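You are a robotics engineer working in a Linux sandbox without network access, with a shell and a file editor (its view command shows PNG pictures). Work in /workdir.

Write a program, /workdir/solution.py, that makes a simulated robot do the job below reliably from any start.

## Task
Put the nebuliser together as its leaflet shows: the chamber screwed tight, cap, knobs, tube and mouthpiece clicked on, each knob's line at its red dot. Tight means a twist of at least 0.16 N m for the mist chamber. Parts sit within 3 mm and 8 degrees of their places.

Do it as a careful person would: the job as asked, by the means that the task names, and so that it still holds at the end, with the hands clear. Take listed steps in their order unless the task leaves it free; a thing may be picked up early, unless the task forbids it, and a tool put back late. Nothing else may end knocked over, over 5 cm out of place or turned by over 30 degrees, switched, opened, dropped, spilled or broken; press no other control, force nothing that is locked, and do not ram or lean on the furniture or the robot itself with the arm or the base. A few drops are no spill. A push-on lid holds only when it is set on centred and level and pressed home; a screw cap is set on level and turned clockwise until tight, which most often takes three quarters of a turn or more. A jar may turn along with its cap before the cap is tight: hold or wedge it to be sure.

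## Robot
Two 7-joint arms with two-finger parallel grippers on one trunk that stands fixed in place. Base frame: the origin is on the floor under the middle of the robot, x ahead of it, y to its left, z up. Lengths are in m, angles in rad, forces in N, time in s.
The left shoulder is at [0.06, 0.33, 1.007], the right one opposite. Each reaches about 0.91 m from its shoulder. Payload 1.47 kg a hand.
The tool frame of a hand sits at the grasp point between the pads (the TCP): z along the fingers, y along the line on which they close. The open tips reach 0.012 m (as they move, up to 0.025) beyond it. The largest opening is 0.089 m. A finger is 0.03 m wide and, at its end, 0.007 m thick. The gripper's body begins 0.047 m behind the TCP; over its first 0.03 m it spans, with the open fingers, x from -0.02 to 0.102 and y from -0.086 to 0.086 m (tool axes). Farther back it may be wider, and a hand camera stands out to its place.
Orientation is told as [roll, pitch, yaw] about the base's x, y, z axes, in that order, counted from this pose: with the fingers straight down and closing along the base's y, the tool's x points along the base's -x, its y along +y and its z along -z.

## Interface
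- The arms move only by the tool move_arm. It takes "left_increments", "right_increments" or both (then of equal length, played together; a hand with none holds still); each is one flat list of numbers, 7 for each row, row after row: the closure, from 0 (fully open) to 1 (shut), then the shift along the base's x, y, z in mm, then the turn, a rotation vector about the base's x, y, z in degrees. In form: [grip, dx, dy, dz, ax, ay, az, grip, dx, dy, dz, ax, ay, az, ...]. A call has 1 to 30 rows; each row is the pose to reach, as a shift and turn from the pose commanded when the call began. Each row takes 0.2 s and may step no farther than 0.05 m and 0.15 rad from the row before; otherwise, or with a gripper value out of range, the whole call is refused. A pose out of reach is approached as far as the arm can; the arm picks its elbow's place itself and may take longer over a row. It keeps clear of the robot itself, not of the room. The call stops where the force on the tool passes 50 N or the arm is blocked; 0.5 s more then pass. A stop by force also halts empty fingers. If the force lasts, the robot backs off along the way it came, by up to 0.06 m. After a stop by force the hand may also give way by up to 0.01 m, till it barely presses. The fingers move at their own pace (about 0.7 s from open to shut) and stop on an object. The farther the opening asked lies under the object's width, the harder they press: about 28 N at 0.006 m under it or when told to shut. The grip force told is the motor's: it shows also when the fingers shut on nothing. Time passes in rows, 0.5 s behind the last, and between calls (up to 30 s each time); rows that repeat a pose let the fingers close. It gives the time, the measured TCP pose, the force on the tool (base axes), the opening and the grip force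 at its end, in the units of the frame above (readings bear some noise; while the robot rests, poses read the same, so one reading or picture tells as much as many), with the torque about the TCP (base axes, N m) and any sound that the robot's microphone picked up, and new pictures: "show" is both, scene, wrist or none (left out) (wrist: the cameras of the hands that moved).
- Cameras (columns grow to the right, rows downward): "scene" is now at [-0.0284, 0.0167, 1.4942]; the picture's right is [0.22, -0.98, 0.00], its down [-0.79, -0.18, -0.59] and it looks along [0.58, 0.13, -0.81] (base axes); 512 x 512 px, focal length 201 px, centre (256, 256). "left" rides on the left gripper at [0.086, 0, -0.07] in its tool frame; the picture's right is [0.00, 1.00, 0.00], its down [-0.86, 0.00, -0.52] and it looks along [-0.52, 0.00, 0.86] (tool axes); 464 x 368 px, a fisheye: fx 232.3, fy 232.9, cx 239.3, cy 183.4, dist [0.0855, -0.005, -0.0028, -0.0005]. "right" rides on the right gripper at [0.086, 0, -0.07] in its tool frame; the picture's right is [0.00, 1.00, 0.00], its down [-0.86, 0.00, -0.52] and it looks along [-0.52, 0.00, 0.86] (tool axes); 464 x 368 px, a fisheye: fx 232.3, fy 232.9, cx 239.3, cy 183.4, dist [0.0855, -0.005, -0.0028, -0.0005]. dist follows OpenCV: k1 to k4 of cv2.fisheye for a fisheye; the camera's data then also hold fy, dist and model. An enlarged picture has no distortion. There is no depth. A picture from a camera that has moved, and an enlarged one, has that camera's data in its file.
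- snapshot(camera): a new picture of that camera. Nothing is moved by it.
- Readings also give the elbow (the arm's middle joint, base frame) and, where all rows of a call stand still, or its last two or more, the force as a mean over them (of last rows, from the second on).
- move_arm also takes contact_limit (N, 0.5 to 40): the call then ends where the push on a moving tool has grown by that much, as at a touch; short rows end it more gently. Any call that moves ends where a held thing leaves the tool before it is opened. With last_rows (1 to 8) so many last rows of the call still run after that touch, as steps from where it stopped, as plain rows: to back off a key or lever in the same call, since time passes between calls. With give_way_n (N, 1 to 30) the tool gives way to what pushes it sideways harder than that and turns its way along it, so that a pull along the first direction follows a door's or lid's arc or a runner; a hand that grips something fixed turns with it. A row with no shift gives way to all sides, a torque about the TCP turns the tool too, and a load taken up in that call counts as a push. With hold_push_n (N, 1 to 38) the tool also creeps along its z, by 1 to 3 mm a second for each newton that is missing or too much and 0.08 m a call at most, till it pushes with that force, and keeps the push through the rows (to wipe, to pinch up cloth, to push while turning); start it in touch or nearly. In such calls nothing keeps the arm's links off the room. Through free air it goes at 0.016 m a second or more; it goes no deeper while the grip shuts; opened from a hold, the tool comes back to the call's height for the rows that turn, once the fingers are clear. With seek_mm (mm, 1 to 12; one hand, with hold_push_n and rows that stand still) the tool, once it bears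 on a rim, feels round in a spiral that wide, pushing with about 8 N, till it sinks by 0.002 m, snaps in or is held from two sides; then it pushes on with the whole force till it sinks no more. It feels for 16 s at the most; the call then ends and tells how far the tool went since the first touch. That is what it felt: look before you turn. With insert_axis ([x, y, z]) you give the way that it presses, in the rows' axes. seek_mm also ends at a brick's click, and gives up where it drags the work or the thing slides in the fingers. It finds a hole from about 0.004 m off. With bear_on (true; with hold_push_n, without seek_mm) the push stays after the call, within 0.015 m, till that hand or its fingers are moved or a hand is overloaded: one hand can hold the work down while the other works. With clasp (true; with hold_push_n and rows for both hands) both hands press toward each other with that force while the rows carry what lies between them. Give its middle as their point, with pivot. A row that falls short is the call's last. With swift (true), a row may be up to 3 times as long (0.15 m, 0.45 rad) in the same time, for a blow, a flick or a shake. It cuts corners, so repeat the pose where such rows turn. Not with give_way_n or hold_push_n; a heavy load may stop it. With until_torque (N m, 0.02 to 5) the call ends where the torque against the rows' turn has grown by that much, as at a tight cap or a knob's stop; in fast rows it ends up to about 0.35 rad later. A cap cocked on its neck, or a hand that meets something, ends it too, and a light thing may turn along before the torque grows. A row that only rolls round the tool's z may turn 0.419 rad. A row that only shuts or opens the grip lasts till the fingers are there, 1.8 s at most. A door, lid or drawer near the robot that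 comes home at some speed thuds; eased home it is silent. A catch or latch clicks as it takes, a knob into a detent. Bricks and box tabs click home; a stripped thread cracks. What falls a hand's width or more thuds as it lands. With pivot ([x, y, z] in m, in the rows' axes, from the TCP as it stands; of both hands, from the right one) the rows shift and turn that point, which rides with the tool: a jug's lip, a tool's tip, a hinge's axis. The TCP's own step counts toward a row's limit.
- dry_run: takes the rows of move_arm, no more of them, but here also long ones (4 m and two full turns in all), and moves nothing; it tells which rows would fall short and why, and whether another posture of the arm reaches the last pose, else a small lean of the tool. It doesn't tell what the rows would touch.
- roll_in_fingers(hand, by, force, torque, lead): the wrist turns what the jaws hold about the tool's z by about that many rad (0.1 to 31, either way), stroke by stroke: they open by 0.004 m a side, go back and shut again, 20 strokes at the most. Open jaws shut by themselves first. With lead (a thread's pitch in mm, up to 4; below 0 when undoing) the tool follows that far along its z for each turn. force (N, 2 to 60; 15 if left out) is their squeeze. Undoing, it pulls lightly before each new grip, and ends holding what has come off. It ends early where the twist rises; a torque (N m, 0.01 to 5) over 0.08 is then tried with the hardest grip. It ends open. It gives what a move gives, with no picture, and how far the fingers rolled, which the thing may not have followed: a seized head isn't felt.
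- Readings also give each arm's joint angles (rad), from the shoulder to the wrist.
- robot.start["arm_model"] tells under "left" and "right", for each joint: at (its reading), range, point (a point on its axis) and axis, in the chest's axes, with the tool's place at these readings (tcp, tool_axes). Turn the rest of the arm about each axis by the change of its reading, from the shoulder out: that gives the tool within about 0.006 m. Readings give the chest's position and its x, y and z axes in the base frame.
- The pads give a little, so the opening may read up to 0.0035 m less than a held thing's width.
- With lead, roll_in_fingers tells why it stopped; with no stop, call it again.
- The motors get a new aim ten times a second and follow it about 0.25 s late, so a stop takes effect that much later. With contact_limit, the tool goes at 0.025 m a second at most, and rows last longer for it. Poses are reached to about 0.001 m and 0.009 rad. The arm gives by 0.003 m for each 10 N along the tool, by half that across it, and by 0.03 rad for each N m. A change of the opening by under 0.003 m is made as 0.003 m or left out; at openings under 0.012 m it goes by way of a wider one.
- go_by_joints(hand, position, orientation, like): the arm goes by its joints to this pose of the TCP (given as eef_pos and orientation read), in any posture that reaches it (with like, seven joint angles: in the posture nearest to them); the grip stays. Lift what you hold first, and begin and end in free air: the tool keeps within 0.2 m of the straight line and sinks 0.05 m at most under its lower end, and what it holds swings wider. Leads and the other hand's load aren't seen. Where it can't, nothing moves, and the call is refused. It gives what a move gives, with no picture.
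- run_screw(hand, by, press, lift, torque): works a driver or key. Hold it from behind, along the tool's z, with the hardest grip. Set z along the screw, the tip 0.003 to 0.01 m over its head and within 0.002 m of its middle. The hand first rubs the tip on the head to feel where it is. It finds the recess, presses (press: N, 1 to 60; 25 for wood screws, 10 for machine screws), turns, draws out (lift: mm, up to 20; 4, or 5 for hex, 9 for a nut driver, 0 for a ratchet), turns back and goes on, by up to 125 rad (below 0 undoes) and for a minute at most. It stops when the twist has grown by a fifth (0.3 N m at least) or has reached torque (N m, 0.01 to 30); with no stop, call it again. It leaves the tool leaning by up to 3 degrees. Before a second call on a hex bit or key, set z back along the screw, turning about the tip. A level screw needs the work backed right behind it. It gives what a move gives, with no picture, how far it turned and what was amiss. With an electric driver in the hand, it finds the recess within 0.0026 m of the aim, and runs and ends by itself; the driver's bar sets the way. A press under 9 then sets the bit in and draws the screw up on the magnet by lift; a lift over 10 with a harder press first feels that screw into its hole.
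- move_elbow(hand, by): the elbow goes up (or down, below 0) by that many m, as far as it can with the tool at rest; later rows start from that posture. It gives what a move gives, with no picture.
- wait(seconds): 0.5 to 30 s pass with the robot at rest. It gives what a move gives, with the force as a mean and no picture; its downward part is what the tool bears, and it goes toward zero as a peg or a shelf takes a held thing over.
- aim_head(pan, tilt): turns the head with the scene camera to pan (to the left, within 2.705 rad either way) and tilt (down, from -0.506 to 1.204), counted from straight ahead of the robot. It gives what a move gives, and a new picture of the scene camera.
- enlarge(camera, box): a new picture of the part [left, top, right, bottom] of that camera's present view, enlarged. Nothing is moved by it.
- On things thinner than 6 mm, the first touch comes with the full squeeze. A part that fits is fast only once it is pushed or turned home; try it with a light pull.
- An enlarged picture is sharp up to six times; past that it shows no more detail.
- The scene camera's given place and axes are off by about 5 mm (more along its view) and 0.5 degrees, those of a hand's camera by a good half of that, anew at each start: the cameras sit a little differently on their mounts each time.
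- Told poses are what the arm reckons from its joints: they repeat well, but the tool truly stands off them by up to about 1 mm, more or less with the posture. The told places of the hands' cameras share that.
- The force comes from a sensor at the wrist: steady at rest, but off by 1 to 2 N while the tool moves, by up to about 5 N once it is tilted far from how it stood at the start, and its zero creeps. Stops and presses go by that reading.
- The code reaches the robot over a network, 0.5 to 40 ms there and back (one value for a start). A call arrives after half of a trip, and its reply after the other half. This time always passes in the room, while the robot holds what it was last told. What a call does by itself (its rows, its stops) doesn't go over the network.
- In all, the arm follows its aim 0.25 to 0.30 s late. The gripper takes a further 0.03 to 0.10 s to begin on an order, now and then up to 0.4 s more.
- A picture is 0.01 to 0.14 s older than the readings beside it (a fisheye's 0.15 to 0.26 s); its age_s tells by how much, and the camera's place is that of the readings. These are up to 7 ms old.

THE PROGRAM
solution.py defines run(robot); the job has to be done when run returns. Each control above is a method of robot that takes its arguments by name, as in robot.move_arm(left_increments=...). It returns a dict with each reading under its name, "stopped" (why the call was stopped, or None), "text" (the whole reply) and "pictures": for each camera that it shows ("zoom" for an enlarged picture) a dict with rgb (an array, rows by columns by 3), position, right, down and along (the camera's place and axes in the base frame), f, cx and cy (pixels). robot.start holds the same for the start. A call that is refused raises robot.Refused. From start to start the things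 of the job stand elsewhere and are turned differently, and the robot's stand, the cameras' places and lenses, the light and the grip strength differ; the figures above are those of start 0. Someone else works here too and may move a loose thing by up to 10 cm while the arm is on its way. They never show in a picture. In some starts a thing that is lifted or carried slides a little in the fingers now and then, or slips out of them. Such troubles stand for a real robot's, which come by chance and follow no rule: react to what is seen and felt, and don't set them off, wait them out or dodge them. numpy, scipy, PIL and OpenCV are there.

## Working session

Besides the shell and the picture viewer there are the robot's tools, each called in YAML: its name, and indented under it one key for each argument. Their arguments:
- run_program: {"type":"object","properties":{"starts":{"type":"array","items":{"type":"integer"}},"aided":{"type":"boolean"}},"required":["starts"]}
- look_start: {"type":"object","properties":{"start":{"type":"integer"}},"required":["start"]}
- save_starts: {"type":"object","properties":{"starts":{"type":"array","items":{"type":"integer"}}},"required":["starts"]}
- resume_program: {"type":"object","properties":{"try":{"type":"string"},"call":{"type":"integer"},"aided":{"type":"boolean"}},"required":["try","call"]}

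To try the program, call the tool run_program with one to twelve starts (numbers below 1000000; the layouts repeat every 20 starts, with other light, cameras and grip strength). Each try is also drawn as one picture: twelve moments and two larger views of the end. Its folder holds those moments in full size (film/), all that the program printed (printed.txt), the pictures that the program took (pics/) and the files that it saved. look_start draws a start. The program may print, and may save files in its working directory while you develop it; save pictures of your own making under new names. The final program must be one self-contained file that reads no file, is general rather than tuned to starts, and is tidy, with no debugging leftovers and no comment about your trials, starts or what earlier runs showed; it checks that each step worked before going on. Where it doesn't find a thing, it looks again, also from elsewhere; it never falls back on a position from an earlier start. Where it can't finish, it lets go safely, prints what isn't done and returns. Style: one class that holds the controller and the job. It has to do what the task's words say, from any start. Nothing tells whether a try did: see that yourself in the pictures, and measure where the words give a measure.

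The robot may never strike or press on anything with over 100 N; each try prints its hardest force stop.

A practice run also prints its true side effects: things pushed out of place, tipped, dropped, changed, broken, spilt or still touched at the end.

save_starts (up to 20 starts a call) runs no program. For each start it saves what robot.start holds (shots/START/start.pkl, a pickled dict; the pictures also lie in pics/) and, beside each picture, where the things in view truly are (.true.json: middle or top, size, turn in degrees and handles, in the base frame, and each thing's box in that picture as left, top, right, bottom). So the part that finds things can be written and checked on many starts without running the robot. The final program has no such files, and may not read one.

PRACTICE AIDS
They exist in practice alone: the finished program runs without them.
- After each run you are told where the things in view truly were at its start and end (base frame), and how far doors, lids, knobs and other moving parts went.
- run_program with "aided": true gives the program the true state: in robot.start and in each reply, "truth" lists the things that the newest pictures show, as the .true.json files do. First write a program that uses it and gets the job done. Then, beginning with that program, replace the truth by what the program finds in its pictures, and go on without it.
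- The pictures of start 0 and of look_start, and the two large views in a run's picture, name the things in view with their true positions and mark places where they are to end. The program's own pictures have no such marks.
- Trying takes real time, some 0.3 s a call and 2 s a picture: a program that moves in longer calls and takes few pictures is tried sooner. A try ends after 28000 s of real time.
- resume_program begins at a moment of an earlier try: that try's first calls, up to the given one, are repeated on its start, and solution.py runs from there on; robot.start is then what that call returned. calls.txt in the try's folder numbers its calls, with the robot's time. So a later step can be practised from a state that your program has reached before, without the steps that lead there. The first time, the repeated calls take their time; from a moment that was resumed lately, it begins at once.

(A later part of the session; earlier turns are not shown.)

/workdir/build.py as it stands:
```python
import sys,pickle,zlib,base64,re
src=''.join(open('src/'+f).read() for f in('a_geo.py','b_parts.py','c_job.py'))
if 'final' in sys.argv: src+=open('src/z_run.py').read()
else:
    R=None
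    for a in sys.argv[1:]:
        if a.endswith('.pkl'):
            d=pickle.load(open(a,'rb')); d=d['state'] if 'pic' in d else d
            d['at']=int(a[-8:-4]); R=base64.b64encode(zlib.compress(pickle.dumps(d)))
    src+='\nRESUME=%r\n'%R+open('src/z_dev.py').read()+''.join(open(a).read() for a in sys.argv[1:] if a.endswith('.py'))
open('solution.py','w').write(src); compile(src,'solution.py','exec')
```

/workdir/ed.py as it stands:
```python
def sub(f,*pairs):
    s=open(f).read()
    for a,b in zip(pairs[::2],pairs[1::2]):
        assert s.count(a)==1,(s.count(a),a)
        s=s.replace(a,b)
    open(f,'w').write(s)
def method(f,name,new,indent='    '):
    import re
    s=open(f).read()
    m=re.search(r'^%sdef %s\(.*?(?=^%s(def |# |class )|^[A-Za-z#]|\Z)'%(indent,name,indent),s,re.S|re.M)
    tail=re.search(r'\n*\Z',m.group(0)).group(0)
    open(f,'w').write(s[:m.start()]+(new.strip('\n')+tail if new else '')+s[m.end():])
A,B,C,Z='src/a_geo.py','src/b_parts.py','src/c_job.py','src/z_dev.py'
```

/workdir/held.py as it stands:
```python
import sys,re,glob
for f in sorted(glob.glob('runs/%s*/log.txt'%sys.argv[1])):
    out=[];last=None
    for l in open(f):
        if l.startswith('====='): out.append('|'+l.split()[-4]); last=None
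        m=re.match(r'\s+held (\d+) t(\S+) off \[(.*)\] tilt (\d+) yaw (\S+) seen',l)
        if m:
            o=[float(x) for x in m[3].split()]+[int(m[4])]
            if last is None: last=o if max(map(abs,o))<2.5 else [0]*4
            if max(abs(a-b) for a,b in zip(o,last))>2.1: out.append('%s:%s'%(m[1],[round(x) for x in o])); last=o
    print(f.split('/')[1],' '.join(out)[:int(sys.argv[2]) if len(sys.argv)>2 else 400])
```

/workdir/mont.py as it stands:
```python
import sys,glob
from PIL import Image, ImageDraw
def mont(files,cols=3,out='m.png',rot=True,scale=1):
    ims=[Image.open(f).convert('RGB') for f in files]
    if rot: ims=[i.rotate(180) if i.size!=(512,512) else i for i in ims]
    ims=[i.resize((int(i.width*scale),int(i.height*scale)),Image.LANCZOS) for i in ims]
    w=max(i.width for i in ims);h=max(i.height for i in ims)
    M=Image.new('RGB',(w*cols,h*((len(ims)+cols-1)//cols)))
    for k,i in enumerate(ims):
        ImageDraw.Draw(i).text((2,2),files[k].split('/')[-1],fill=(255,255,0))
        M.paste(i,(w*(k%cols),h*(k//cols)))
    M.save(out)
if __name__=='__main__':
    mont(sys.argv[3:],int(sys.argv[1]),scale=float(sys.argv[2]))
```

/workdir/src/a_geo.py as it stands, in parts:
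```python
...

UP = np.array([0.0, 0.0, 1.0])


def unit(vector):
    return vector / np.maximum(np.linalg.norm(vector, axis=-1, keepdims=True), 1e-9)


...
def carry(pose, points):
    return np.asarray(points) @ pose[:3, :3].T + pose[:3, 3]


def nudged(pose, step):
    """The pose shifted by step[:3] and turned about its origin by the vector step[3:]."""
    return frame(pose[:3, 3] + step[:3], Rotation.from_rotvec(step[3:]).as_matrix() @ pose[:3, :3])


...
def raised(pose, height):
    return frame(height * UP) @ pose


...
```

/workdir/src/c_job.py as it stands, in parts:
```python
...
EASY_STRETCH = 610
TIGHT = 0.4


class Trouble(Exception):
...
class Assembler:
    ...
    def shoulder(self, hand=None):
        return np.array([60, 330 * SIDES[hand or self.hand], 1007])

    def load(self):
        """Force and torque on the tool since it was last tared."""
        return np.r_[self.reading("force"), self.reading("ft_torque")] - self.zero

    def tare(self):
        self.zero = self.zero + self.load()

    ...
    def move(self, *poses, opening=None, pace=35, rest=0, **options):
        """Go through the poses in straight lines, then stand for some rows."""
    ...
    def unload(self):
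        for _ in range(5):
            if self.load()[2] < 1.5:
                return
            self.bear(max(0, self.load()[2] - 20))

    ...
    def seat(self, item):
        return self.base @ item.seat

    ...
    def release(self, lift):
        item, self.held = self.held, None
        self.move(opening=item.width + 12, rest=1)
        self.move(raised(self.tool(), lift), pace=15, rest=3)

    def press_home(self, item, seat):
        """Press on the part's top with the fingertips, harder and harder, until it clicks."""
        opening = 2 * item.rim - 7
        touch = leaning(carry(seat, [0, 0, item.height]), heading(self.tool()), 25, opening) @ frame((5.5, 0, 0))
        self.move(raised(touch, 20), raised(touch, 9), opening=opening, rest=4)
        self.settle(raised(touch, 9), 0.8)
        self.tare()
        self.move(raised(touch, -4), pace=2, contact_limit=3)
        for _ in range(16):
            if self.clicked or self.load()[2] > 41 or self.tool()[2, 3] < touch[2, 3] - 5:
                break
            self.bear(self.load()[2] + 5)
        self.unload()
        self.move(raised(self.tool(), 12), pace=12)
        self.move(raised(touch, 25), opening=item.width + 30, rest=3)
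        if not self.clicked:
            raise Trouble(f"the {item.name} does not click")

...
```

resume_program:
  try: "015_start2"
  call: 400
  aided: true

```text
start 2: the program ran to its end; ended at 746 s after 72 calls; force stops 0; side effects: neb mouth is still touched; picture: runs/018_start2/film.png
truly, at the start (base frame, m): nebuliser base middle [0.69, 0.02, 0.785], turned -90.0 degrees; cup holder ring middle [0.595, 0.17, 0.758], turned -90.0 degrees; medicine cup middle [0.595, 0.255, 0.766], turned -90.0 degrees; green baffle middle [0.68, 0.17, 0.773], turned -90.0 degrees; air filter middle [0.68, -0.13, 0.761], turned -90.0 degrees; mist chamber middle [0.7, 0.255, 0.791], turned -90.0 degrees; ribbed tube middle [0.765, 0.175, 0.782], turned -90.0 degrees; mouthpiece middle [0.76, -0.13, 0.775], turned -90.0 degrees; filter cap middle [0.68, -0.2, 0.763], turned -90.0 degrees; mist knob middle [0.6, -0.13, 0.759], turned -90.0 degrees; timer knob middle [0.6, -0.2, 0.759], turned -90.0 degrees; plaster pack middle [0.565, 0.42, 0.748], turned -87.0 degrees; nebuliser parts board middle [0.68, 0.02, 0.751], turned -90.0 degrees
truly, at the end (base frame, m): nebuliser base middle [0.689, 0.02, 0.785], turned -91.0 degrees; mist chamber middle [0.689, -0.025, 0.843], turned -91.0 degrees; ribbed tube middle [0.689, -0.025, 0.898], turned -90.0 degrees; mouthpiece middle [0.689, -0.025, 0.958], turned -46.0 degrees; filter cap middle [0.718, 0.07, 0.816], turned -91.0 degrees; mist knob middle [0.664, 0.085, 0.812], turned -91.0 degrees; timer knob middle [0.663, 0.039, 0.812], turned -91.0 degrees; nebuliser parts board middle [0.68, 0.02, 0.751], turned -90.0 degrees; nebuliser leaflet middle [0.962, 0.127, 0.873], turned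 -88.0 degrees; gauze pack middle [0.64, 0.415, 0.748], turned -94.0 degrees; plaster pack middle [0.565, 0.42, 0.748], turned -87.0 degrees; ointment pack middle [0.715, 0.42, 0.748], turned -88.0 degrees; wipe pack middle [0.79, 0.415, 0.748], turned -92.0 degrees; green t-shirt middle [0.964, -0.289, 0.777], its own corners (two of the hem, then the upper outer ends) [[0.884, -0.289, 0.742], [0.958, -0.278, 0.741], [1.013, -0.383, 0.741], [0.91, -0.207, 0.741]], the middle of its top edge [1.048, -0.303, 0.745], 19% lying open; folded green t-shirt middle [0.661, -0.425, 0.771], turned -89.0 degrees
END t 746.2 calls 470 fitted 9
```

```bash
cd /workdir && grep -v held runs/018_start2/log.txt | grep -A2 ANGLE | grep -v '^--' | cut -c1-120
```

```text
ANGLE 4
403 t663 <module>/experiment r [689.2 -24.7 959.4] yaw 35.4 sl 159.8 L [0.1  0.1  0.1  0.01] w 24.7 23 stopped in row 6 
404 t665 experiment/bear r [688.9 -25.1 959.3] yaw 35.3 sl 160.0 L [0.5  0.4  3.   0.01] w 24.7 23  
ANGLE 8
409 t671 <module>/experiment r [689.  -24.5 959.3] yaw 31.0 sl 159.8 L [ 0.3   0.2   0.3  -0.01] w 24.7 23 stopped in ro
410 t672 experiment/bear r [688.5 -24.7 959.5] yaw 30.9 sl 160.0 L [ 1.    1.    2.9  -0.02] w 24.7 24  
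ANGLE 11
417 t680 <module>/experiment r [689.  -24.1 962.2] yaw 28.2 sl 159.8 L [ 0.    0.1   0.1  -0.01] w 24.7 23 stopped in ro
418 t682 experiment/bear r [688.5 -24.8 959.9] yaw 28.3 sl 160.3 L [0.1 0.2 2.4 0. ] w 24.7 23  
ANGLE 15
422 t687 <module>/experiment r [689.1 -24.  959.5] yaw 24.3 sl 160.2 L [0.2 0.2 0.2 0. ] w 24.7 23 stopped in row 6 (rig
423 t688 experiment/bear r [688.6 -24.9 959.6] yaw 24.3 sl 159.9 L [1.1 1.  2.9 0. ] w 24.7 23  
ANGLE 19
429 t696 <module>/experiment r [688.8 -24.5 959.5] yaw 19.9 sl 159.6 L [0.4  0.   0.3  0.01] w 24.7 23 stopped in row 6 
430 t697 experiment/bear r [688.3 -25.3 959.3] yaw 19.9 sl 159.4 L [1.4  0.8  2.5  0.01] w 24.7 23  
ANGLE 23
434 t702 <module>/experiment r [689.  -24.4 959.8] yaw 16.2 sl 159.7 L [ 0.  -0.1  0.4  0. ] w 24.7 23 stopped in row 5 
435 t703 experiment/bear r [688.6 -24.3 959.6] yaw 16.1 sl 160.0 L [ 0.7   0.2   3.   -0.01] w 24.7 23  
ANGLE 30
443 t713 <module>/experiment r [689.  -24.5 959.2] yaw 9.3 sl 160.0 L [ 0.4   0.5   0.3  -0.01] w 24.7 22 stopped in row
444 t714 experiment/bear r [688.3 -25.2 959.2] yaw 9.3 sl 159.8 L [ 1.5   1.1   2.8  -0.01] w 24.7 23  
ANGLE -8
452 t724 <module>/experiment r [688.9 -24.7 959.5] yaw 47.0 sl 159.5 L [ 0.   -0.4   0.5   0.02] w 24.7 22 stopped in ro
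453 t725 experiment/bear r [688.  -25.  959.4] yaw 47.0 sl 159.9 L [0.8  1.   2.9  0.01] w 24.7 22  
ANGLE -15
461 t735 <module>/experiment r [688.7 -24.3 959.7] yaw 54.3 sl 159.6 L [-0.1 -0.3  0.6  0. ] w 24.7 22 stopped in row 5 
462 t736 experiment/bear r [688.2 -24.4 959.6] yaw 54.3 sl 159.5 L [ 0.9 -0.1  2.8  0. ] w 24.7 23  
ANGLE -45
467 t743 <module>/experiment r [689.2 -24.6 959.3] yaw 84.0 sl 159.7 L [-0.1  0.2  0.4  0. ] w 24.7 23 stopped in row 6 
468 t744 experiment/bear r [688.9 -24.7 959.3] yaw 84.1 sl 159.6 L [1.1  0.4  2.7  0.01] w 24.7 23  
```

```bash
cd /workdir && cat > e1.py <<'E'
from ed import *
method(C,'bear','''
    def bear(self, push, aim=None):
        """Bring the downward push to about this many newtons, with little push to the side and over the aim.

        The arm sags outward as it is loaded, the more the lower it reaches, so the step goes inward too.
        """
        force, tool = self.load()[:3], self.tool()
        outward = unit((tool[:3, 3] - self.shoulder()) * LEVEL)
        more = push - force[2]
        astray = 0 if aim is None else carry(tool, [0, 0, 30]) - carry(aim, [0, 0, 30])
        shift = (0.15 * force - 0.6 * astray) * LEVEL - more * (UP + 0.0014 * (1075 - tool[2, 3]) * outward)
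        return self.move(nudged(tool, np.r_[shift, 0.0018 * more * np.cross(UP, outward)]), pace=3, rest=2)
''')
sub(A,"UP = np.array([0.0, 0.0, 1.0])\n","UP = np.array([0.0, 0.0, 1.0])\nLEVEL = 1 - UP\n")
sub(C,"self.bear(self.load()[2] + 5)","self.bear(self.load()[2] + STEP, touch)","TIGHT = 0.4\n","TIGHT = 0.4\nSTEP = 3\n")
E
python3 e1.py; cat > x1.py <<'E'

def experiment(s):
    item=s.held; seat=raised(s.seat(item),1.2); item.rim=7
    s.tare()
    s.move(raised(s.tool(), -25), pace=2, contact_limit=3)
    seat[:2,3]=(s.tool()@s.hold)[:2,3]
    for p in (4,6,8,10,12):
        s.bear(p)
    s.unload()
    s.release(60)
    s.clicked=False
    try: s.press_home(item, seat)
    except Trouble as e: print(e)
E
python3 build.py runs/015_start2/v0398.pkl x1.py
```

```text
(no output)
```

resume_program:
  try: "015_start2"
  call: 400
  aided: true

```text
start 2: the program ran to its end; ended at 694 s after 26 calls; force stops 0; side effects: none; picture: runs/019_start2/film.png
truly, at the start (base frame, m): nebuliser base middle [0.69, 0.02, 0.785], turned -90.0 degrees; cup holder ring middle [0.595, 0.17, 0.758], turned -90.0 degrees; medicine cup middle [0.595, 0.255, 0.766], turned -90.0 degrees; green baffle middle [0.68, 0.17, 0.773], turned -90.0 degrees; air filter middle [0.68, -0.13, 0.761], turned -90.0 degrees; mist chamber middle [0.7, 0.255, 0.791], turned -90.0 degrees; ribbed tube middle [0.765, 0.175, 0.782], turned -90.0 degrees; mouthpiece middle [0.76, -0.13, 0.775], turned -90.0 degrees; filter cap middle [0.68, -0.2, 0.763], turned -90.0 degrees; mist knob middle [0.6, -0.13, 0.759], turned -90.0 degrees; timer knob middle [0.6, -0.2, 0.759], turned -90.0 degrees; plaster pack middle [0.565, 0.42, 0.748], turned -87.0 degrees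; nebuliser parts board middle [0.68, 0.02, 0.751], turned -90.0 degrees
truly, at the end (base frame, m): nebuliser base middle [0.689, 0.02, 0.785], turned -91.0 degrees; mist chamber middle [0.689, -0.025, 0.843], turned -91.0 degrees; ribbed tube middle [0.689, -0.025, 0.898], turned -90.0 degrees; mouthpiece middle [0.689, -0.025, 0.939], turned -91.0 degrees; filter cap middle [0.718, 0.07, 0.816], turned -91.0 degrees; mist knob middle [0.664, 0.085, 0.812], turned -91.0 degrees; timer knob middle [0.663, 0.039, 0.812], turned -91.0 degrees; nebuliser parts board middle [0.68, 0.02, 0.751], turned -90.0 degrees; nebuliser leaflet middle [0.962, 0.127, 0.873], turned -88.0 degrees; gauze pack middle [0.64, 0.415, 0.748], turned -94.0 degrees; plaster pack middle [0.565, 0.42, 0.748], turned -87.0 degrees; ointment pack middle [0.715, 0.42, 0.748], turned -88.0 degrees; wipe pack middle [0.79, 0.415, 0.748], turned -92.0 degrees
END t 694.0 calls 424 fitted 9
```

```bash
cd /workdir && grep -v held runs/019_start2/log.txt | cut -c1-150
```

```text
401 t661 <module>/experiment r [688.7 -24.4 959.6] yaw 39.2 sl 159.8 L [ 0.3  -0.5   0.4   0.03] w 24.7 22 stopped in row 5 (right hand): the force on
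402 t662 experiment/bear r [689.1 -24.3 959.5] yaw 39.1 sl 160.1 L [-0.2  -0.6   4.1   0.03] w 24.7 23  
403 t663 experiment/bear r [689.  -24.4 958.9] yaw 39.1 sl 159.9 L [ 0.3  -0.7   5.4   0.03] w 24.7 22  
404 t664 experiment/bear r [688.7 -24.3 958.2] yaw 39.2 sl 160.1 L [ 0.5  -0.3   6.9   0.04] w 24.7 22  
405 t666 experiment/bear r [688.9 -24.8 954.8] yaw 39.0 sl 160.4 L [ 0.3  -0.    6.8   0.02] w 24.7 22  
406 t667 experiment/bear r [688.8 -24.6 954.4] yaw 39.0 sl 160.7 L [ 0.7  -0.7  11.2   0.03] w 24.7 23  
407 t669 experiment/unload/bear r [688.8 -24.7 954.4] yaw 39.1 sl 160.5 L [ 0.7  -0.2   0.6   0.02] w 24.7 23  
408 t670 experiment/release r [688.7 -24.7 954.4] yaw 39.1 sl 160.5 L [ 0.1  -0.3   0.2   0.03] w 36.7 0  
409 t672 experiment/release r [ 688.8  -25.2 1014.7] yaw 39.1 sl 160.5 L [ 0.2  -0.3   0.1   0.02] w 36.7 0  
410 t674 experiment/press_home r [ 690.3  -22.7 1001.5] yaw 39.3 sl 154.9 L [ 0.1  -0.3   0.1   0.02] w 7.7 0  
411 t676 experiment/press_home r [691.  -22.8 999. ] yaw 39.3 sl 154.9 L [-0.4   0.    0.6  -0.02] w 7.7 0 stopped in row 5 (right hand): the force on
412 t677 experiment/press_home/bear r [690.5 -22.6 998.9] yaw 39.5 sl 155.0 L [0.4 0.1 3.4 0. ] w 7.7 0  
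413 t678 experiment/press_home/bear r [691.  -22.8 998.8] yaw 39.0 sl 155.0 L [-0.8   0.2   6.4   0.01] w 7.7 0  
414 t680 experiment/press_home/bear r [690.7 -22.6 998.8] yaw 39.1 sl 155.0 L [-0.4  0.   9.5  0. ] w 7.7 0  
415 t681 experiment/press_home/bear r [690.1 -22.6 998.5] yaw 39.0 sl 155.3 L [-0.1  0.1 11.9  0. ] w 7.7 0  
416 t683 experiment/press_home/bear r [690.6 -22.4 998. ] yaw 39.3 sl 155.7 L [-0.1  -0.1  14.5  -0.03] w 7.7 0  
417 t684 experiment/press_home/bear r [691.  -22.4 997.7] yaw 39.4 sl 155.5 L [-0.2   0.3  16.8  -0.02] w 7.7 0  
418 t685 experiment/press_home/bear r [691.5 -22.3 997.2] yaw 39.3 sl 155.6 L [-0.4   0.1  19.2  -0.01] w 7.7 0  
419 t687 experiment/press_home/bear r [691.2 -22.2 996.9] yaw 39.3 sl 156.1 L [ 0.1  0.4 21.5  0. ] w 7.7 0  
420 t688 experiment/press_home/bear r [690.4 -22.5 993.2] yaw 39.3 sl 156.1 L [-0.3 -0.2 21.2  0. ] w 7.9 0  {'heard': 'snap'}
421 t690 press_home/unload/bear r [690.  -22.9 993.5] yaw 39.2 sl 155.8 L [ 0.3   0.7   2.4  -0.02] w 7.7 0  
422 t692 press_home/unload/bear r [690.1 -23.  994. ] yaw 39.2 sl 155.8 L [-0.1   0.1  -0.1  -0.01] w 7.7 0  
423 t693 experiment/press_home r [ 689.8  -23.3 1006.3] yaw 39.2 sl 155.8 L [-0.2   0.    0.   -0.01] w 7.7 0  
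424 t694 experiment/press_home r [ 691.2  -22.6 1017.5] yaw 39.1 sl 154.5 L [-0.2   0.1   0.1  -0.01] w 55.2 0  
```

```bash
cd /workdir && sed -n '/===== mist chamber/,$p' runs/015_start8/log.txt | grep -v "unload\|settle" | cut -c1-175 | awk '!/held/ || NR<24' | head -60; sed -n '/===== air filter/,$p' runs/015_start1/log.txt | cut -c1-175 | head -32
```

```text
===== mist chamber after call 226
227 t345 survey/survey/travel l [625.2 259.2 955.6] yaw -0.3 sl 155.2 L [-0.4  -0.2   0.    0.02] w 88.8 0  
   survey {'mist chamber': [692.0, 259.0, 0], 'ribbed tube': [759.0, 181.0, 0]}
229 t348 pick/watch/travel r [ 604.6 -204.7  931.6] yaw -114.9 sl 157.9 L [-0.4   0.5  -0.3  -0.04] w 88.8 0  
230 t351 pick/travel l [693.6 258.3 874. ] yaw -19.7 sl 160.2 L [-0.4  -0.1   0.1   0.01] w 84.0 0  
   fit 231 measure mist chamber 0.97 [693.18 259.68 751.13] yaw 1.5 sl 0.0 step [-0.29  0.55  0.    0.    0.    0.  ] ('TRUE', [0.693, 0.259], 0.751, 2.0, 0)
232 t352 pick l [694.3 259.4 866.8] yaw -19.7 sl 160.2 L [-0.1   0.2   0.   -0.01] w 84.0 0  
233 t355 pick l [694.6 259.5 809.6] yaw -20.0 sl 159.8 L [-0.3  0.2  0.1  0. ] w 84.0 0  
234 t357 pick/grip l [694.3 259.4 809.4] yaw -20.5 sl 159.8 L [-0.2  -0.3   0.2   0.01] w 60.5 26  
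      held 235 t356.6 off [-2.4 -0.4 -3.5] tilt 0 yaw 2.0 seen
   fit 235 seen_in_hand mist chamber 0.86 [693.34 259.8  751.13] yaw -20.0 sl 0.0 step [-0.34  0.12  0.    0.    0.    0.  ] ('TRUE', [0.693, 0.259], 0.751, 2.0, 0)
236 t358 pick l [695.  259.5 829. ] yaw -20.5 sl 159.9 L [-0.4  -0.1  -0.6   0.01] w 60.5 26  
      held 236 t358.0 off [-1.  -0.9 -0.7] tilt 0 yaw 2.0 seen
237 t362 set_on/travel l [634.4  -0.1 934.8] yaw -20.1 sl 159.7 L [-0.4  0.1 -0.3  0. ] w 60.5 26  
      held 237 t361.6 off [-0.5 -0.3 -0.5] tilt 0 yaw 2.0 seen
      held 238 t361.6 off [-0.5 -0.3 -0.5] tilt 0 yaw 2.0 seen
   fit 238 match_base nebuliser base 0.84 [689.9   24.42 751.13] yaw 2.2 sl 0.0 step [0.14 0.5  0.   0.   0.   0.22] ('TRUE', [0.689, 0.024], 0.751, 2.0, 0)
      held 239 t361.6 off [-0.5 -0.3 -0.5] tilt 0 yaw 2.0 seen
   fit 239 find_seat cup holder ring 1.00 [691.13 -20.31 814.13] yaw 2.2 sl 0.0 step [-0.47  0.24  0.    0.    0.    0.  ] ('TRUE', [0.691, -0.021], 0.814, 1.0, 0)
240 t364 set_on l [692.5 -20.7 920.6] yaw -20.1 sl 159.7 L [-0.2  0.  -0.4  0. ] w 60.5 26  
      held 240 t364.3 off [-0.6 -0.7 -0.3] tilt 0 yaw 2.0 seen
      held 241 t364.3 off [-0.6 -0.7 -0.3] tilt 0 yaw 2.0 seen
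      held 242 t364.3 off [-0.6 -0.7 -0.3] tilt 0 yaw 2.0 seen
   fit 242 seen_from_side mist chamber 0.90 [691.65 -20.36 862.11] yaw -19.6 sl 0.0 step [ 0.06 -0.03  0.28  0.03  0.08 -0.  ] ('TRUE', [0.691, -0.021], 0.862, 2.0, 0)
   fit 242 seen_in_hand mist chamber 0.76 [692.08 -20.41 862.33] yaw -19.6 sl 0.1 step [-0.01 -0.08  0.    0.    0.    0.  ] ('TRUE', [0.691, -0.021], 0.862, 2.0, 0)
243 t368 set_on l [691.1 -20.5 915.3] yaw -20.2 sl 159.7 L [-0.2   0.   -0.1   0.01] w 60.5 26  
248 t376 set_on/lower l [690.8 -21.5 887.5] yaw -20.2 sl 159.6 L [ 0.1  -0.4   0.4   0.01] w 60.5 26 stopped in row 17 (left hand): the force on the tool changed by as much as
249 t377 set_on/lower/bear l [690.6 -20.8 887.4] yaw -20.2 sl 159.7 L [ 0.6  -0.8   3.5  -0.01] w 60.5 27  
250 t378 set_on/lower/bear l [690.6 -21.  887.1] yaw -20.4 sl 159.7 L [-0.4  -0.7   7.2   0.01] w 60.5 26  
252 t382 set_on l [691.2 -20.9 920.6] yaw -20.3 sl 159.8 L [ 0.   -0.1  -0.3   0.01] w 60.5 26  
   fit 254 seen_from_side mist chamber 0.93 [690.34 -20.28 862.22] yaw -19.8 sl 0.1 step [ 0.03 -0.01 -0.12  0.02  0.05 -0.  ] ('TRUE', [0.689, -0.021], 0.862, 2.0, 0)
   fit 254 seen_in_hand mist chamber 0.84 [690.56 -20.6  862.33] yaw -19.8 sl 0.1 step [-0.21 -0.11  0.    0.    0.    0.  ] ('TRUE', [0.689, -0.021], 0.862, 2.0, 0)
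255 t386 set_on l [690.8 -20.5 915.6] yaw -20.1 sl 159.8 L [-0.1  0.1 -0.4  0. ] w 60.5 26  
258 t392 set_on/lower l [690.5 -20.6 887.6] yaw -20.2 sl 159.8 L [ 0.2  -0.1   1.1   0.01] w 60.5 26 stopped in row 17 (left hand): the force on the tool changed by as much as
259 t393 set_on/lower/bear l [690.1 -20.1 887.6] yaw -20.2 sl 159.5 L [ 0.5  -0.8   3.5  -0.01] w 60.5 26  
260 t394 set_on/lower/bear l [689.8 -20.6 887.3] yaw -20.4 sl 159.5 L [-0.3  -0.2   6.6   0.01] w 60.5 26  
262 t398 set_on l [690.4 -20.2 921.1] yaw -20.4 sl 159.7 L [ 0.1   0.   -0.3   0.01] w 60.5 26  
   fit 264 seen_from_side mist chamber 0.93 [689.44 -19.74 862.72] yaw -19.8 sl 0.2 step [ 0.03 -0.01 -0.12  0.08  0.21 -0.  ] ('TRUE', [0.689, -0.02], 0.862, 2.0, 0)
   fit 264 seen_in_hand mist chamber 0.75 [689.96 -19.98 862.83] yaw -19.8 sl 0.2 step [ 0.1  -0.04  0.    0.    0.    0.  ] ('TRUE', [0.689, -0.02], 0.862, 2.0, 0)
265 t402 set_on l [693.1 -21.1 914.6] yaw -20.2 sl 159.7 L [ 0.   0.2 -0.2  0. ] w 60.5 26  
267 t407 set_on/lower l [693.2 -21.3 887.7] yaw -20.3 sl 159.7 L [ 0.1  -0.3   1.1   0.01] w 60.5 26 stopped in row 17 (left hand): the force on the tool changed by as much as
268 t409 set_on/lower/bear l [692.4 -20.6 887.2] yaw -20.4 sl 160.2 L [ 0.1  -0.6   3.5   0.02] w 60.5 26  
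269 t410 set_on/lower/bear l [692.3 -20.5 887.1] yaw -20.4 sl 160.1 L [-0.5   0.1   7.    0.01] w 60.5 26  
271 t414 set_on l [693.1 -21.3 920.6] yaw -20.4 sl 159.7 L [-0.1   0.2  -0.2  -0.01] w 60.5 26  
   fit 273 seen_from_side mist chamber 0.95 [692.03 -21.08 862.1 ] yaw -19.9 sl 0.2 step [-0.03  0.02  0.27  0.05  0.13 -0.  ] ('TRUE', [0.691, -0.021], 0.862, 2.0, 0)
   fit 273 seen_in_hand mist chamber 0.64 [692.44 -21.34 862.33] yaw -19.9 sl 0.2 step [-0.07 -0.03  0.    0.    0.    0.  ] ('TRUE', [0.691, -0.021], 0.862, 2.0, 0)
274 t418 set_on l [692.1 -19.1 915.2] yaw -20.3 sl 159.7 L [-0.1  -0.3   0.2   0.02] w 60.5 26  
275 t423 set_on/lower l [692.5 -18.7 877.6] yaw -20.3 sl 159.7 L [ 0.2 -0.1  0.5  0. ] w 60.5 26 stopped in row 22 (left hand): the force on the tool changed by as much as was
276 t424 set_on/lower/bear l [691.9 -19.2 877.7] yaw -20.3 sl 159.8 L [0.8 0.4 3.6 0. ] w 60.5 26  
277 t426 set_on/lower/bear l [691.8 -18.9 877.6] yaw -20.3 sl 159.7 L [ 0.4   0.5   7.7  -0.03] w 60.5 27  
279 t430 set_on l [692.4 -19.3 920.3] yaw -20.3 sl 159.7 L [-0.2   0.1  -0.3  -0.01] w 60.5 26  
   fit 281 seen_from_side mist chamber 0.95 [691.34 -18.97 862.34] yaw -19.8 sl 0.1 step [-0.01  0.01 -0.19  0.05  0.13 -0.  ] ('TRUE', [0.69, -0.019], 0.862, 2.0, 0)
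   fit 281 seen_in_hand mist chamber 0.80 [691.43 -18.96 862.03] yaw -19.8 sl 0.1 step [0.13 0.22 0.   0.   0.   0.  ] ('TRUE', [0.69, -0.019], 0.862, 2.0, 0)
282 t434 set_on l [691.5 -21.4 915.5] yaw -20.3 sl 159.7 L [ 0.2   0.3  -0.1  -0.02] w 60.5 26  
287 t441 set_on/lower l [691.7 -22.4 887.5] yaw -20.4 sl 159.7 L [ 0.2  -0.4   0.8   0.01] w 60.5 26 stopped in row 17 (left hand): the force on the tool changed by as much as
288 t443 set_on/lower/bear l [691.2 -22.  887.5] yaw -20.3 sl 159.9 L [ 0.1 -0.5  3.8  0. ] w 60.5 26  
289 t444 set_on/lower/bear l [691.  -22.1 887.5] yaw -20.3 sl 159.7 L [-0.2  -0.6   6.6   0.01] w 60.5 26  
291 t448 set_on l [691.7 -22.5 920.3] yaw -20.3 sl 159.8 L [ 0.  -0.1 -0.4  0. ] w 60.5 26  
!!!!! TROUBLE the mist chamber does not go on
===== air filter after call 25
26 t55 survey/survey/travel r [ 605.4 -118.5  954.3] yaw 0.0 sl 155.3 L [-0.3  -0.1  -0.1   0.03] w 88.9 0  
   survey {'air filter': [673.0, -118.0, 0], 'filter cap': [672.0, -189.0, 0], 'mouthpiece': [753.0, -118.0, 0], 'timer knob': [591.0, -188.0, 0], 'mist knob': [592.0, -118.0,
28 t63 pick/watch/travel l [626.7 265.9 888.7] yaw 115.1 sl 158.1 L [-0.4  -0.4  -0.5   0.03] w 88.9 0  
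29 t66 pick/travel r [ 669.3 -119.8  818.3] yaw 30.1 sl 152.9 L [ 0.2  -0.2  -0.2   0.06] w 46.4 0  
   fit 30 measure air filter 0.92 [ 672.95 -118.02  750.45] yaw -0.4 sl 0.0 step [0.42 0.78 0.   0.   0.   0.  ] ('TRUE', [0.672, -0.118], 0.751, -1.0, 0)
31 t67 pick r [ 669.7 -119.9  810.8] yaw 30.3 sl 153.1 L [ 0.3  -0.1   0.    0.06] w 46.4 0  
32 t69 pick r [ 670.2 -120.1  788.3] yaw 30.0 sl 152.9 L [ 0.3  -0.5   0.    0.08] w 46.4 0  
33 t70 pick/grip r [ 670.2 -120.1  788.6] yaw 30.0 sl 152.9 L [ 0.3  -0.3   0.6   0.07] w 19.1 3  
      held 34 t70.2 off  tilt 1 yaw -1.0 seen
   fit 34 seen_in_hand air filter 0.74 [ 672.53 -118.53  750.45] yaw 30.0 sl 0.0 step [ 0.09 -0.    0.    0.    0.    0.  ] ('TRUE', [0.673, -0.118], 0.751, -1.0, 1)
35 t72 pick r [ 670.2 -120.2  808.6] yaw 30.0 sl 152.9 L [ 0.2  -0.3  -0.1   0.07] w 19.1 4  
      held 35 t71.7 off [ 0.5  0.6 -0.1] tilt 1 yaw -1.0 seen
36 t75 set_on/travel r [674.7  59.7 870.7] yaw 29.9 sl 153.0 L [ 0.2  -0.3   0.2   0.07] w 19.1 3  
      held 36 t75.0 off [-0.  -0.2 -0.2] tilt 1 yaw 3.0 seen
      held 37 t75.0 off [-0.  -0.2 -0.2] tilt 1 yaw 3.0 seen
   fit 37 match_base nebuliser base 0.93 [684.32  31.68 750.45] yaw -0.4 sl 0.0 step [ 0.19  0.17  0.    0.    0.   -0.24] ('TRUE', [0.684, 0.032], 0.751, -1.0, 0)
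38 t78 set_on r [710.1  80.  856.9] yaw 29.8 sl 152.7 L [ 0.6  -0.1   0.2   0.06] w 19.1 3  
      held 38 t77.5 off [0.5 0.3 0.6] tilt 0 yaw 3.0 seen
      held 39 t77.5 off [0.5 0.3 0.6] tilt 0 yaw 3.0 seen
      held 40 t77.5 off [0.5 0.3 0.6] tilt 0 yaw 3.0 seen
   fit 40 seen_from_side air filter 0.79 [715.39  83.31 820.47] yaw 29.8 sl 3.8 step [-0.2  -0.09  0.13 -1.1   1.9   0.01] ('TRUE', [0.713, 0.082], 0.819, 3.0, 0)
   fit 40 seen_in_hand air filter 0.50 [714.69  83.17 820.42] yaw 29.8 sl 3.8 step [0.05 0.26 0.   0.   0.   0.  ] ('TRUE', [0.713, 0.082], 0.819, 3.0, 0)
41 t79 set_on r [710.2  79.5 850. ] yaw 29.9 sl 156.7 L [ 0.1  -0.5   0.2   0.07] w 19.1 3  
      held 41 t79.2 off [-1.6 -1.3 -0.9] tilt 4 yaw 3.0 seen
42 t81 set_on/lower r [710.3  80.2 847.3] yaw 29.9 sl 156.7 L [0.3 0.1 0.2 0. ] w 19.1 3 stopped in row 4 (right hand): the force on the tool changed by as much as was asked; 
      held 42 t80.6 off [-1.7 -1.  -1.2] tilt 10 yaw 4.0 seen
43 t82 set_on r [710.1  79.8 855.9] yaw 29.9 sl 156.7 L [ 0.4   0.4  -0.3  -0.02] w 19.1 3  
      held 43 t82.2 off [-1.5 -1.6 -0.8] tilt 10 yaw 4.0 seen
      held 44 t82.2 off [-1.5 -1.6 -0.8] tilt 10 yaw 4.0 seen
      held 45 t82.2 off [-1.5 -1.6 -0.8] tilt 10 yaw 4.0 seen
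   fit 45 seen_from_side air filter 0.41 [712.37  81.54 819.6 ] yaw 29.9 sl 1.2 step [-0.12 -0.05 -0.02 -0.45  0.78  0.  ] ('TRUE', [0.711, 0.08], 0.816, 4.0, 10)
```

```bash
cd /workdir && grep -B3 TROUBLE runs/015_start[367]/log.txt | grep "fit " | cut -c1-200; ls runs/015_start[367]/d*find_seat*; python3 mont.py 3 0.75 runs/015_start1/d0034_seen_in_hand.jpg runs/015_start1/d0040_* $(for s in 3 6 7; do ls runs/015_start$s/d*find_seat* | tail -1; done)
```

```text
runs/015_start3/log.txt-   fit 56 measure filter cap 0.00 [ 704.09 -202.79  750.75] yaw 3.0 sl 0.0 step [0. 0. 0. 0. 0. 0.] ('TRUE', [0.724, -0.132], 0.751, 4.0, 0)
runs/015_start3/log.txt-   fit 222 match_base nebuliser base 0.84 [695.57  24.72 750.75] yaw 2.3 sl 0.0 step [-0.16  0.08  0.    0.    0.    0.48] ('TRUE', [0.696, 0.025], 0.751, 3.0, 0)
runs/015_start3/log.txt-   fit 223 find_seat medicine cup 0.34 [697.96 -20.29 806.35] yaw 2.3 sl 0.0 step [ 0.55 -0.05  0.    0.    0.    0.  ] ('TRUE', [0.699, -0.02], 0.807, 3.0, 0)
runs/015_start6/log.txt-   fit 219 match_base nebuliser base 0.71 [684.94  30.48 749.93] yaw -2.5 sl 0.0 step [0.45 0.23 0.   0.   0.   0.37] ('TRUE', [0.685, 0.03], 0.751, -2.0, 0)
runs/015_start6/log.txt-   fit 220 find_seat medicine cup 0.37 [682.97 -14.88 805.53] yaw -2.5 sl 0.0 step [-0.01 -0.4   0.    0.    0.    0.  ] ('TRUE', [0.683, -0.016], 0.807, -3.0, 0)
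runs/015_start7/log.txt-   fit 84 measure timer knob 0.00 [ 608.16 -131.37  750.26] yaw -83.8 sl 0.0 step [0.14 0.11 0.   0.   0.   0.43] ('TRUE', [0.6, -0.2], 0.751, 0.0, 0)
runs/015_start7/log.txt-   fit 209 match_base nebuliser base 0.90 [689.34  19.93 750.26] yaw -0.3 sl 0.0 step [-0.51 -0.1   0.    0.    0.   -0.53] ('TRUE', [0.69, 0.02], 0.751, 0.0, 0)
runs/015_start7/log.txt-   fit 210 find_seat medicine cup 0.40 [689.28 -25.34 805.86] yaw -0.3 sl 0.0 step [ 0.18 -0.26  0.    0.    0.    0.  ] ('TRUE', [0.69, -0.026], 0.807, 0.0, 0)
runs/015_start3/d0201_find_seat.jpg
runs/015_start3/d0223_find_seat.jpg
runs/015_start6/d0194_find_seat.jpg
runs/015_start6/d0220_find_seat.jpg
runs/015_start7/d0187_find_seat.jpg
runs/015_start7/d0210_find_seat.jpg
```

View /workdir/m.png

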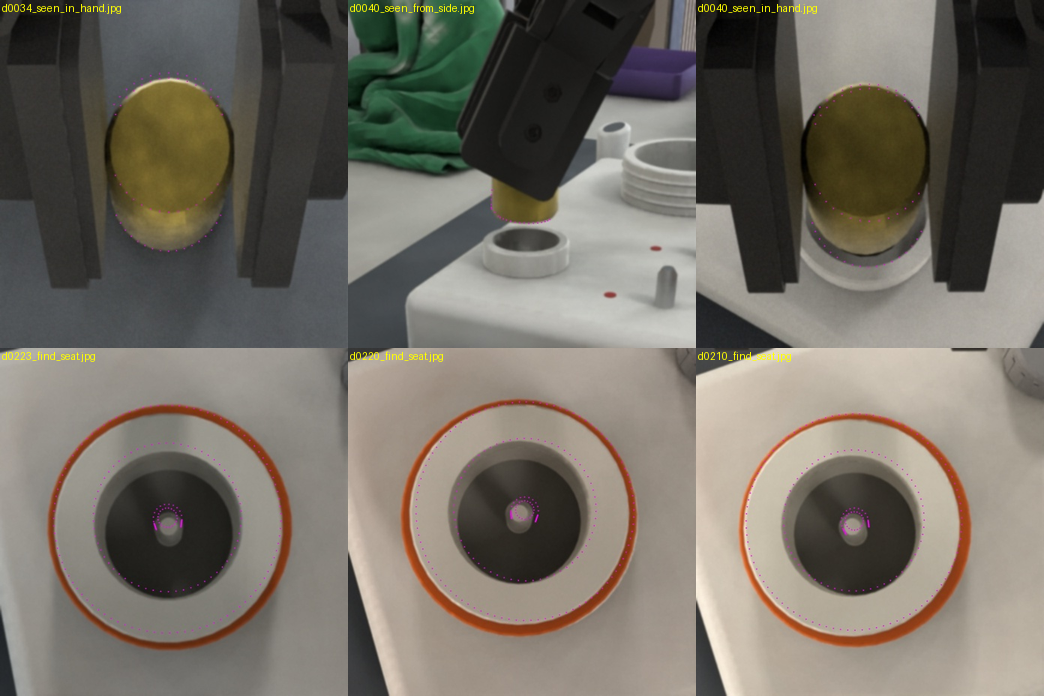

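```bash
cd /workdir && grep -h -B7 -A9 "left the tool" runs/015_start9/log.txt runs/015_start2/log.txt | cut -c1-260 | grep -v "fit "; grep -l "left the tool" runs/01[0-5]*/log.txt; grep -h "left the tool" runs/01[0-4]*/log.txt | cut -c1-140; python3 held.py 015 300
```

```text
54 t98 pick r [ 678.  -197.6  814.9] yaw 20.3 sl 153.1 L [-0.1   0.5  -0.2  -0.04] w 59.6 0  
55 t99 pick r [ 677.8 -197.5  788.3] yaw 20.3 sl 153.1 L [ 0.1   0.5  -0.1  -0.03] w 59.6 0  
56 t101 pick/grip r [ 677.7 -197.6  788.3] yaw 20.0 sl 152.9 L [ 0.    0.4   0.1  -0.02] w 35.6 22  
      held 57 t100.9 off [-2.2  0.3  1.3] tilt 0 yaw 2.0 seen
58 t102 pick r [ 677.5 -197.3  807.7] yaw 20.0 sl 152.9 L [-0.1   0.3  -0.3  -0.04] w 35.6 23  
      held 58 t102.3 off [-0.3  0.4 -0.4] tilt 0 yaw 2.0 seen
59 t105 set_on/travel r [666.2 -13.2 876.2] yaw 19.8 sl 153.0 L [-0.1   0.3  -0.1  -0.03] w 26.3 0 stopped in row 9 (right hand): the held thing left the tool; the commanded pose is now the measured one 
      held 59 t104.9 off [-67.  -82.6 -88.9] tilt 180 yaw 36.0 seen
!!!!! TROUBLE the filter cap is not in the fingers
===== filter cap after call 59
60 t110 use/park/travel r [ 554.3 -380.4  974.7] yaw 0.1 sl 160.0 L [ 0.2   0.1  -0.1   0.01] w 88.8 0  
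61 t115 use/park/travel l [554.  379.3 974.1] yaw 0.1 sl 160.1 L [ 0.1  -1.3   0.1   0.08] w 88.8 0  
62 t118 survey/survey/travel l [603.  184.3 956.6] yaw 0.1 sl 154.7 L [ 0.2  -0.8   0.    0.05] w 88.8 0  
   survey {'green baffle': [669.0, 174.0, 0], 'mist chamber': [687.0, 259.0, 0], 'medicine cup': [582.0, 256.0, 0], 'ribbed tube': [754.0, 181.0, 0], 'cup holder ring': [583.0, 172.0, 0], 'filter cap': [602.0, -93.0, 0]}
64 t123 use/park/travel l [554.  379.4 974.1] yaw -0.2 sl 160.0 L [ 0.3  -1.2   0.2   0.07] w 88.8 0  
65 t129 pick/watch/travel l [625.2 258.5 903.4] yaw 115.0 sl 157.7 L [ 0.   -1.4  -0.3   0.11] w 88.8 0  
runs/011_start2/log.txt
runs/012_start1/log.txt
runs/012_start10/log.txt
runs/012_start3/log.txt
runs/012_start4/log.txt
runs/012_start8/log.txt
runs/015_start8/log.txt
runs/015_start9/log.txt
37 t76 set_on/travel r [677.    8.5 867.5] yaw 19.8 sl 153.1 L [ 0.   -0.4   0.2   0.02] w 18.7 0 stopped in row 8 (right hand): the held th
33 t70 pick r [ 669.4 -120.3  790.1] yaw 29.7 sl 152.7 L [ 0.3  -0.3   0.    0.07] w 21.1 0 stopped in row 3 (right hand): the held thing le
44 t86 pick r [ 669.1 -120.7  789.9] yaw 30.2 sl 152.8 L [ 0.   -0.3  -0.1   0.06] w 21.1 0 stopped in row 3 (right hand): the held thing le
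65 t100 set_on r [707.   75.5 833.1] yaw 23.5 sl 97.3 L [ 1.9  -2.1  -0.7  -0.06] w 20.1 3 stopped in row 1 (right hand): the held thing lef
37 t73 set_on/travel r [680.8  23.6 868.5] yaw 20.0 sl 153.2 L [-0.1   0.8  -0.4  -0.05] w 18.8 0 stopped in row 8 (right hand): the held th
48 t85 set_on r [705.7  84.3 846.8] yaw 28.6 sl 126.0 L [ 0.2   0.7  -1.1  -0.08] w 19.6 3 stopped in row 5 (right hand): the held thing lef
41 t77 set_on/travel r [674.9  22.8 867.3] yaw 20.2 sl 152.9 L [-0.2  -0.5  -0.2   0.02] w 17.9 0 stopped in row 8 (right hand): the held th
015_start1 |filter 41:[-2, -1, -1, 4] 42:[-2, -1, -1, 10] 53:[-2, 0, 0, 21] 57:[-3, -3, 0, 20] 58:[-2, -2, 0, 23] 66:[-5, -1, 0, 23]
015_start2 |filter |cap 65:[0, 0, -1, 0] |knob 99:[0, 0, 3, 0] 100:[0, -1, -1, 0] |knob |knob |ring |cup 211:[-1, 0, -17, 0] 212:[-1, 0, 0, 0] |baffle 233:[-1, -2, -5, 2] 234:[-1, 0, 0, 2] |chamber 259:[-4, 0, -3, 0] 260:[0, -1, 0, 0] 279:[-1, 0, 4, 0] 291:[-1, -1, 2, 0] 312:[-1, 0, -1, 0] 334:[-1, -1, -4, 0] 
015_start3 |filter |cap |cap 64:[1, 1, 2, 0] 66:[1, 0, 2, 3] 71:[0, 0, -1, 0] |knob |knob |ring |cup 197:[1, 0, -17, 0] 198:[0, 0, 0, 0] |baffle 219:[0, -1, -4, 1] 220:[0, 1, 1, 1]
015_start4 |filter |cap 55:[0, 0, 3, 0] 56:[0, 0, 1, 0] 57:[0, 0, 2, 3] 62:[0, 0, 0, 0] |knob |knob |ring |cup 185:[-1, 0, -17, 0] 186:[-1, 0, 1, 0] |baffle 211:[0, 0, -5, 1] 212:[-1, 0, 0, 1] |chamber 233:[-4, 1, -2, 0] 234:[-1, 0, 1, 0] 283:[0, 0, 6, 0] 294:[-1, 0, 4, 0] 315:[0, 0, 1, 0] 345:[1, 1, -2, 0] |t
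015_start6 |filter |cap |knob 93:[1, 0, 5, 0] 94:[1, 1, 1, 0] |knob 126:[2, 1, 2, 0] |ring |cup 190:[-1, 0, -15, 0] 191:[0, 0, 1, 0] |baffle 216:[0, -1, -4, 1] 217:[0, 0, 1, 1]
015_start7 |filter |cap 55:[1, -2, 4, 0] 56:[1, 0, 1, 0] |knob |knob 93:[1, 0, 4, 0] 94:[2, 0, 1, 0] |knob |ring |cup 183:[1, 0, -17, 0] 184:[0, 1, 0, 0] |baffle 206:[1, 0, -4, 0] 207:[0, 1, 1, 0]
015_start8 |filter |cap |knob 96:[0, 1, 4, 0] 97:[1, 0, 1, 0] |knob |ring |cup 183:[1, -1, -17, 0] 184:[-1, 0, 0, 0] |baffle 209:[0, 0, -4, 1] 210:[-1, 0, 0, 1] |chamber 235:[-2, 0, -4, 0] 236:[-1, -1, -1, 0]
015_start9 |filter |cap 59:[-67, -83, -89, 180] |cap 71:[-1, 1, -1, 180] 73:[-1, 0, 2, 178] 78:[-1, 0, -1, 178]
```

```bash
cd /workdir && sed -n 117,145p runs/015_start2/log.txt | cut -c1-230; grep -B3 -A3 "left the tool" runs/015_start8/log.txt | cut -c1-200; cat runs/015_start2/printed.txt; ls runs/015_start9/film | head -20;  sed -n '/^49 /,/^54 /p' runs/015_start9/log.txt | cut -c1-300
```

```text
===== mist knob after call 89
90 t150 survey/survey/travel r [ 532.5 -129.7  956. ] yaw -0.0 sl 155.1 L [ 0.   -0.3   0.    0.02] w 88.8 0  
   survey {'mouthpiece': [761.0, -130.0, 0], 'timer knob': [600.0, -200.0, 0], 'mist knob': [601.0, -129.0, 0]}
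   fit 92 measure mist knob 0.90 [ 600.84 -129.41  751.63] yaw 0.1 sl 0.0 step [-0.16 -0.04  0.    0.    0.    0.34] ('TRUE', [0.6, -0.13], 0.751, 0.0, 0)
93 t154 pick/watch/travel l [578.7 268.4 892.6] yaw 114.9 sl 158.2 L [ 0.7   0.4  -0.7  -0.04] w 88.8 0  
94 t157 pick/travel r [ 600.8 -129.6  815.4] yaw 19.7 sl 160.0 L [-0.2  -0.   -0.1  -0.01] w 47.5 0  
   fit 95 measure mist knob 0.92 [ 600.42 -129.61  751.63] yaw -0.2 sl 0.0 step [ 0.08  0.3   0.    0.    0.   -0.28] ('TRUE', [0.6, -0.13], 0.751, 0.0, 0)
96 t158 pick r [ 599.8 -129.2  806.9] yaw 20.4 sl 160.1 L [ 0.2 -0.  -0.1 -0. ] w 47.5 0  
97 t160 pick r [ 600.1 -130.1  785.3] yaw 20.1 sl 160.0 L [ 0.1 -0.1  0.  -0. ] w 47.5 0  
98 t162 pick/grip r [ 600.1 -130.1  785.3] yaw 20.1 sl 160.0 L [ 0.2 -0.   0.1 -0. ] w 24.0 23  
      held 99 t161.7 off [ 0.1 -0.1  3.3] tilt 0 yaw 0.0 seen
   fit 99 seen_in_hand mist knob 0.98 [ 600.37 -129.96  751.63] yaw -0.2 sl 0.0 step [-0.05  0.15  0.    0.    0.   -0.04] ('TRUE', [0.6, -0.13], 0.751, 0.0, 0)
100 t163 pick r [ 600.1 -130.4  805.2] yaw 20.0 sl 160.0 L [ 0.1  -0.   -0.5  -0.01] w 24.0 0  
      held 100 t163.2 off [-0.4 -0.8 -0.8] tilt 0 yaw 0.0 seen
!!!!! TROUBLE the mist knob is not in the fingers
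===== mist knob after call 100
101 t168 use/park/travel r [ 554.6 -379.6  974. ] yaw -0.1 sl 159.9 L [ 0.   -0.2   0.1   0.01] w 88.8 0  
102 t173 use/park/travel l [554.4 380.2 974.8] yaw 0.1 sl 160.2 L [-0.2   0.6  -0.4  -0.05] w 88.8 0  
103 t176 survey/survey/travel l [614.  180.1 956.2] yaw -0.2 sl 155.1 L [ 0.1   0.2  -0.3  -0.04] w 88.8 0  
   survey {'green baffle': [681.0, 170.0, 0], 'mist chamber': [701.0, 255.0, 0], 'ribbed tube': [766.0, 174.0, 0], 'medicine cup': [596.0, 255.0, 0], 'cup holder ring': [596.0, 169.0, 0]}
105 t181 use/park/travel l [554.4 380.2 974.7] yaw 0.5 sl 160.0 L [ 0.2   0.6  -0.3  -0.07] w 88.8 0  
106 t185 survey/survey/travel r [ 613.6 -140.   957.2] yaw -0.0 sl 154.9 L [-0.2  -0.5  -0.1   0.03] w 88.8 0  
   survey {'mouthpiece': [761.0, -130.0, 0], 'timer knob': [600.0, -200.0, 0], 'mist knob': [600.0, -130.0, 0]}
   fit 108 measure mist knob 0.88 [ 600.72 -129.66  751.63] yaw -0.9 sl 0.0 step [ 0.42 -0.09  0.    0.    0.   -0.67] ('TRUE', [0.6, -0.131], 0.751, -1.0, 0)
109 t192 pick/watch/travel l [578.9 268.6 892.4] yaw 114.5 sl 157.9 L [ 0.5   0.3  -0.2  -0.02] w 88.8 0  
110 t195 pick/travel r [ 600.1 -129.4  814.4] yaw 19.9 sl 160.0 L [ 0.   -0.3  -0.1   0.01] w 48.0 0  
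   fit 111 measure mist knob 0.91 [ 600.12 -130.17  751.63] yaw -0.8 sl 0.0 step [ 0.41 -0.01  0.    0.    0.    0.05] ('TRUE', [0.6, -0.131], 0.751, -1.0, 0)
112 t196 pick r [ 600.  -130.4  807.9] yaw 19.9 sl 160.0 L [ 0.   -0.4   0.    0.02] w 48.0 0  
113 t198 pick r [ 599.6 -129.9  784.7] yaw 20.1 sl 160.2 L [ 0.   -0.4   0.    0.02] w 48.0 0  
31 t67 pick r [ 680.3 -128.6  811.3] yaw 19.7 sl 153.2 L [-0.4  -0.9  -0.4   0.04] w 46.5 0  
32 t68 pick r [ 678.  -127.4  789.1] yaw 20.1 sl 153.0 L [-0.6  -0.8  -0.4   0.01] w 46.5 0  
33 t69 pick/settle r [ 679.2 -127.4  788.7] yaw 20.0 sl 153.0 L [-0.3  -0.6  -0.3   0.02] w 46.5 0  
34 t71 pick/grip r [ 679.2 -127.4  788.8] yaw 20.0 sl 153.0 L [-0.5  -0.7  -0.3   0.01] w 20.4 2 stopped in row 3 (right hand): the held thing left the tool; the commanded pose is now the measured one
35 t73 pick/grip r [ 679.2 -127.4  788.8] yaw 20.0 sl 153.0 L [-0.3  -0.7  -0.4   0.03] w 19.9 2  
      held 36 t72.6 off  tilt 0 yaw 2.0 seen
   fit 36 seen_in_hand air filter 0.73 [ 682.25 -126.61  751.13] yaw 20.0 sl 0.0 step [ 0.2  -0.04  0.    0.    0.    0.  ] ('TRUE', [0.683, -0.126], 0.751, 2.0, 0)
the mist knob is not in the fingers
the mouthpiece does not go on
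END t 733.6 calls 460 fitted 9
00_0s.png
01_14s.png
02_28s.png
03_51s.png
04_74s.png
05_86s.png
06_105s.png
07_123s.png
08_150s.png
09_178s.png
10_198s.png
11_229s.png
49 t90 survey/survey/travel r [ 613.9 -197.1  955.5] yaw 0.3 sl 155.4 L [ 0.1   0.1  -0.1   0.01] w 88.5 0  
   survey {'filter cap': [680.0, -197.0, 0], 'mouthpiece': [759.0, -124.0, 0], 'timer knob': [600.0, -199.0, 0], 'mist knob': [598.0, -129.0, 0]}
51 t93 pick/watch/travel l [624.9 258.4 902.7] yaw 114.8 sl 158.0 L [ 0.4  -1.3  -0.1   0.08] w 88.8 0  
52 t96 pick/travel r [ 676.2 -198.3  823.5] yaw 19.4 sl 152.8 L [ 0.    0.4  -0.1  -0.05] w 59.6 0  
   fit 53 measure filter cap 0.83 [ 680.6  -196.46  751.66] yaw 1.6 sl 0.0 step [0.76 0.52 0.   0.   0.   0.  ] ('TRUE', [0.679, -0.196], 0.751, 2.0, 0)
54 t98 pick r [ 678.  -197.6  814.9] yaw 20.3 sl 153.1 L [-0.1   0.5  -0.2  -0.04] w 59.6 0  
```

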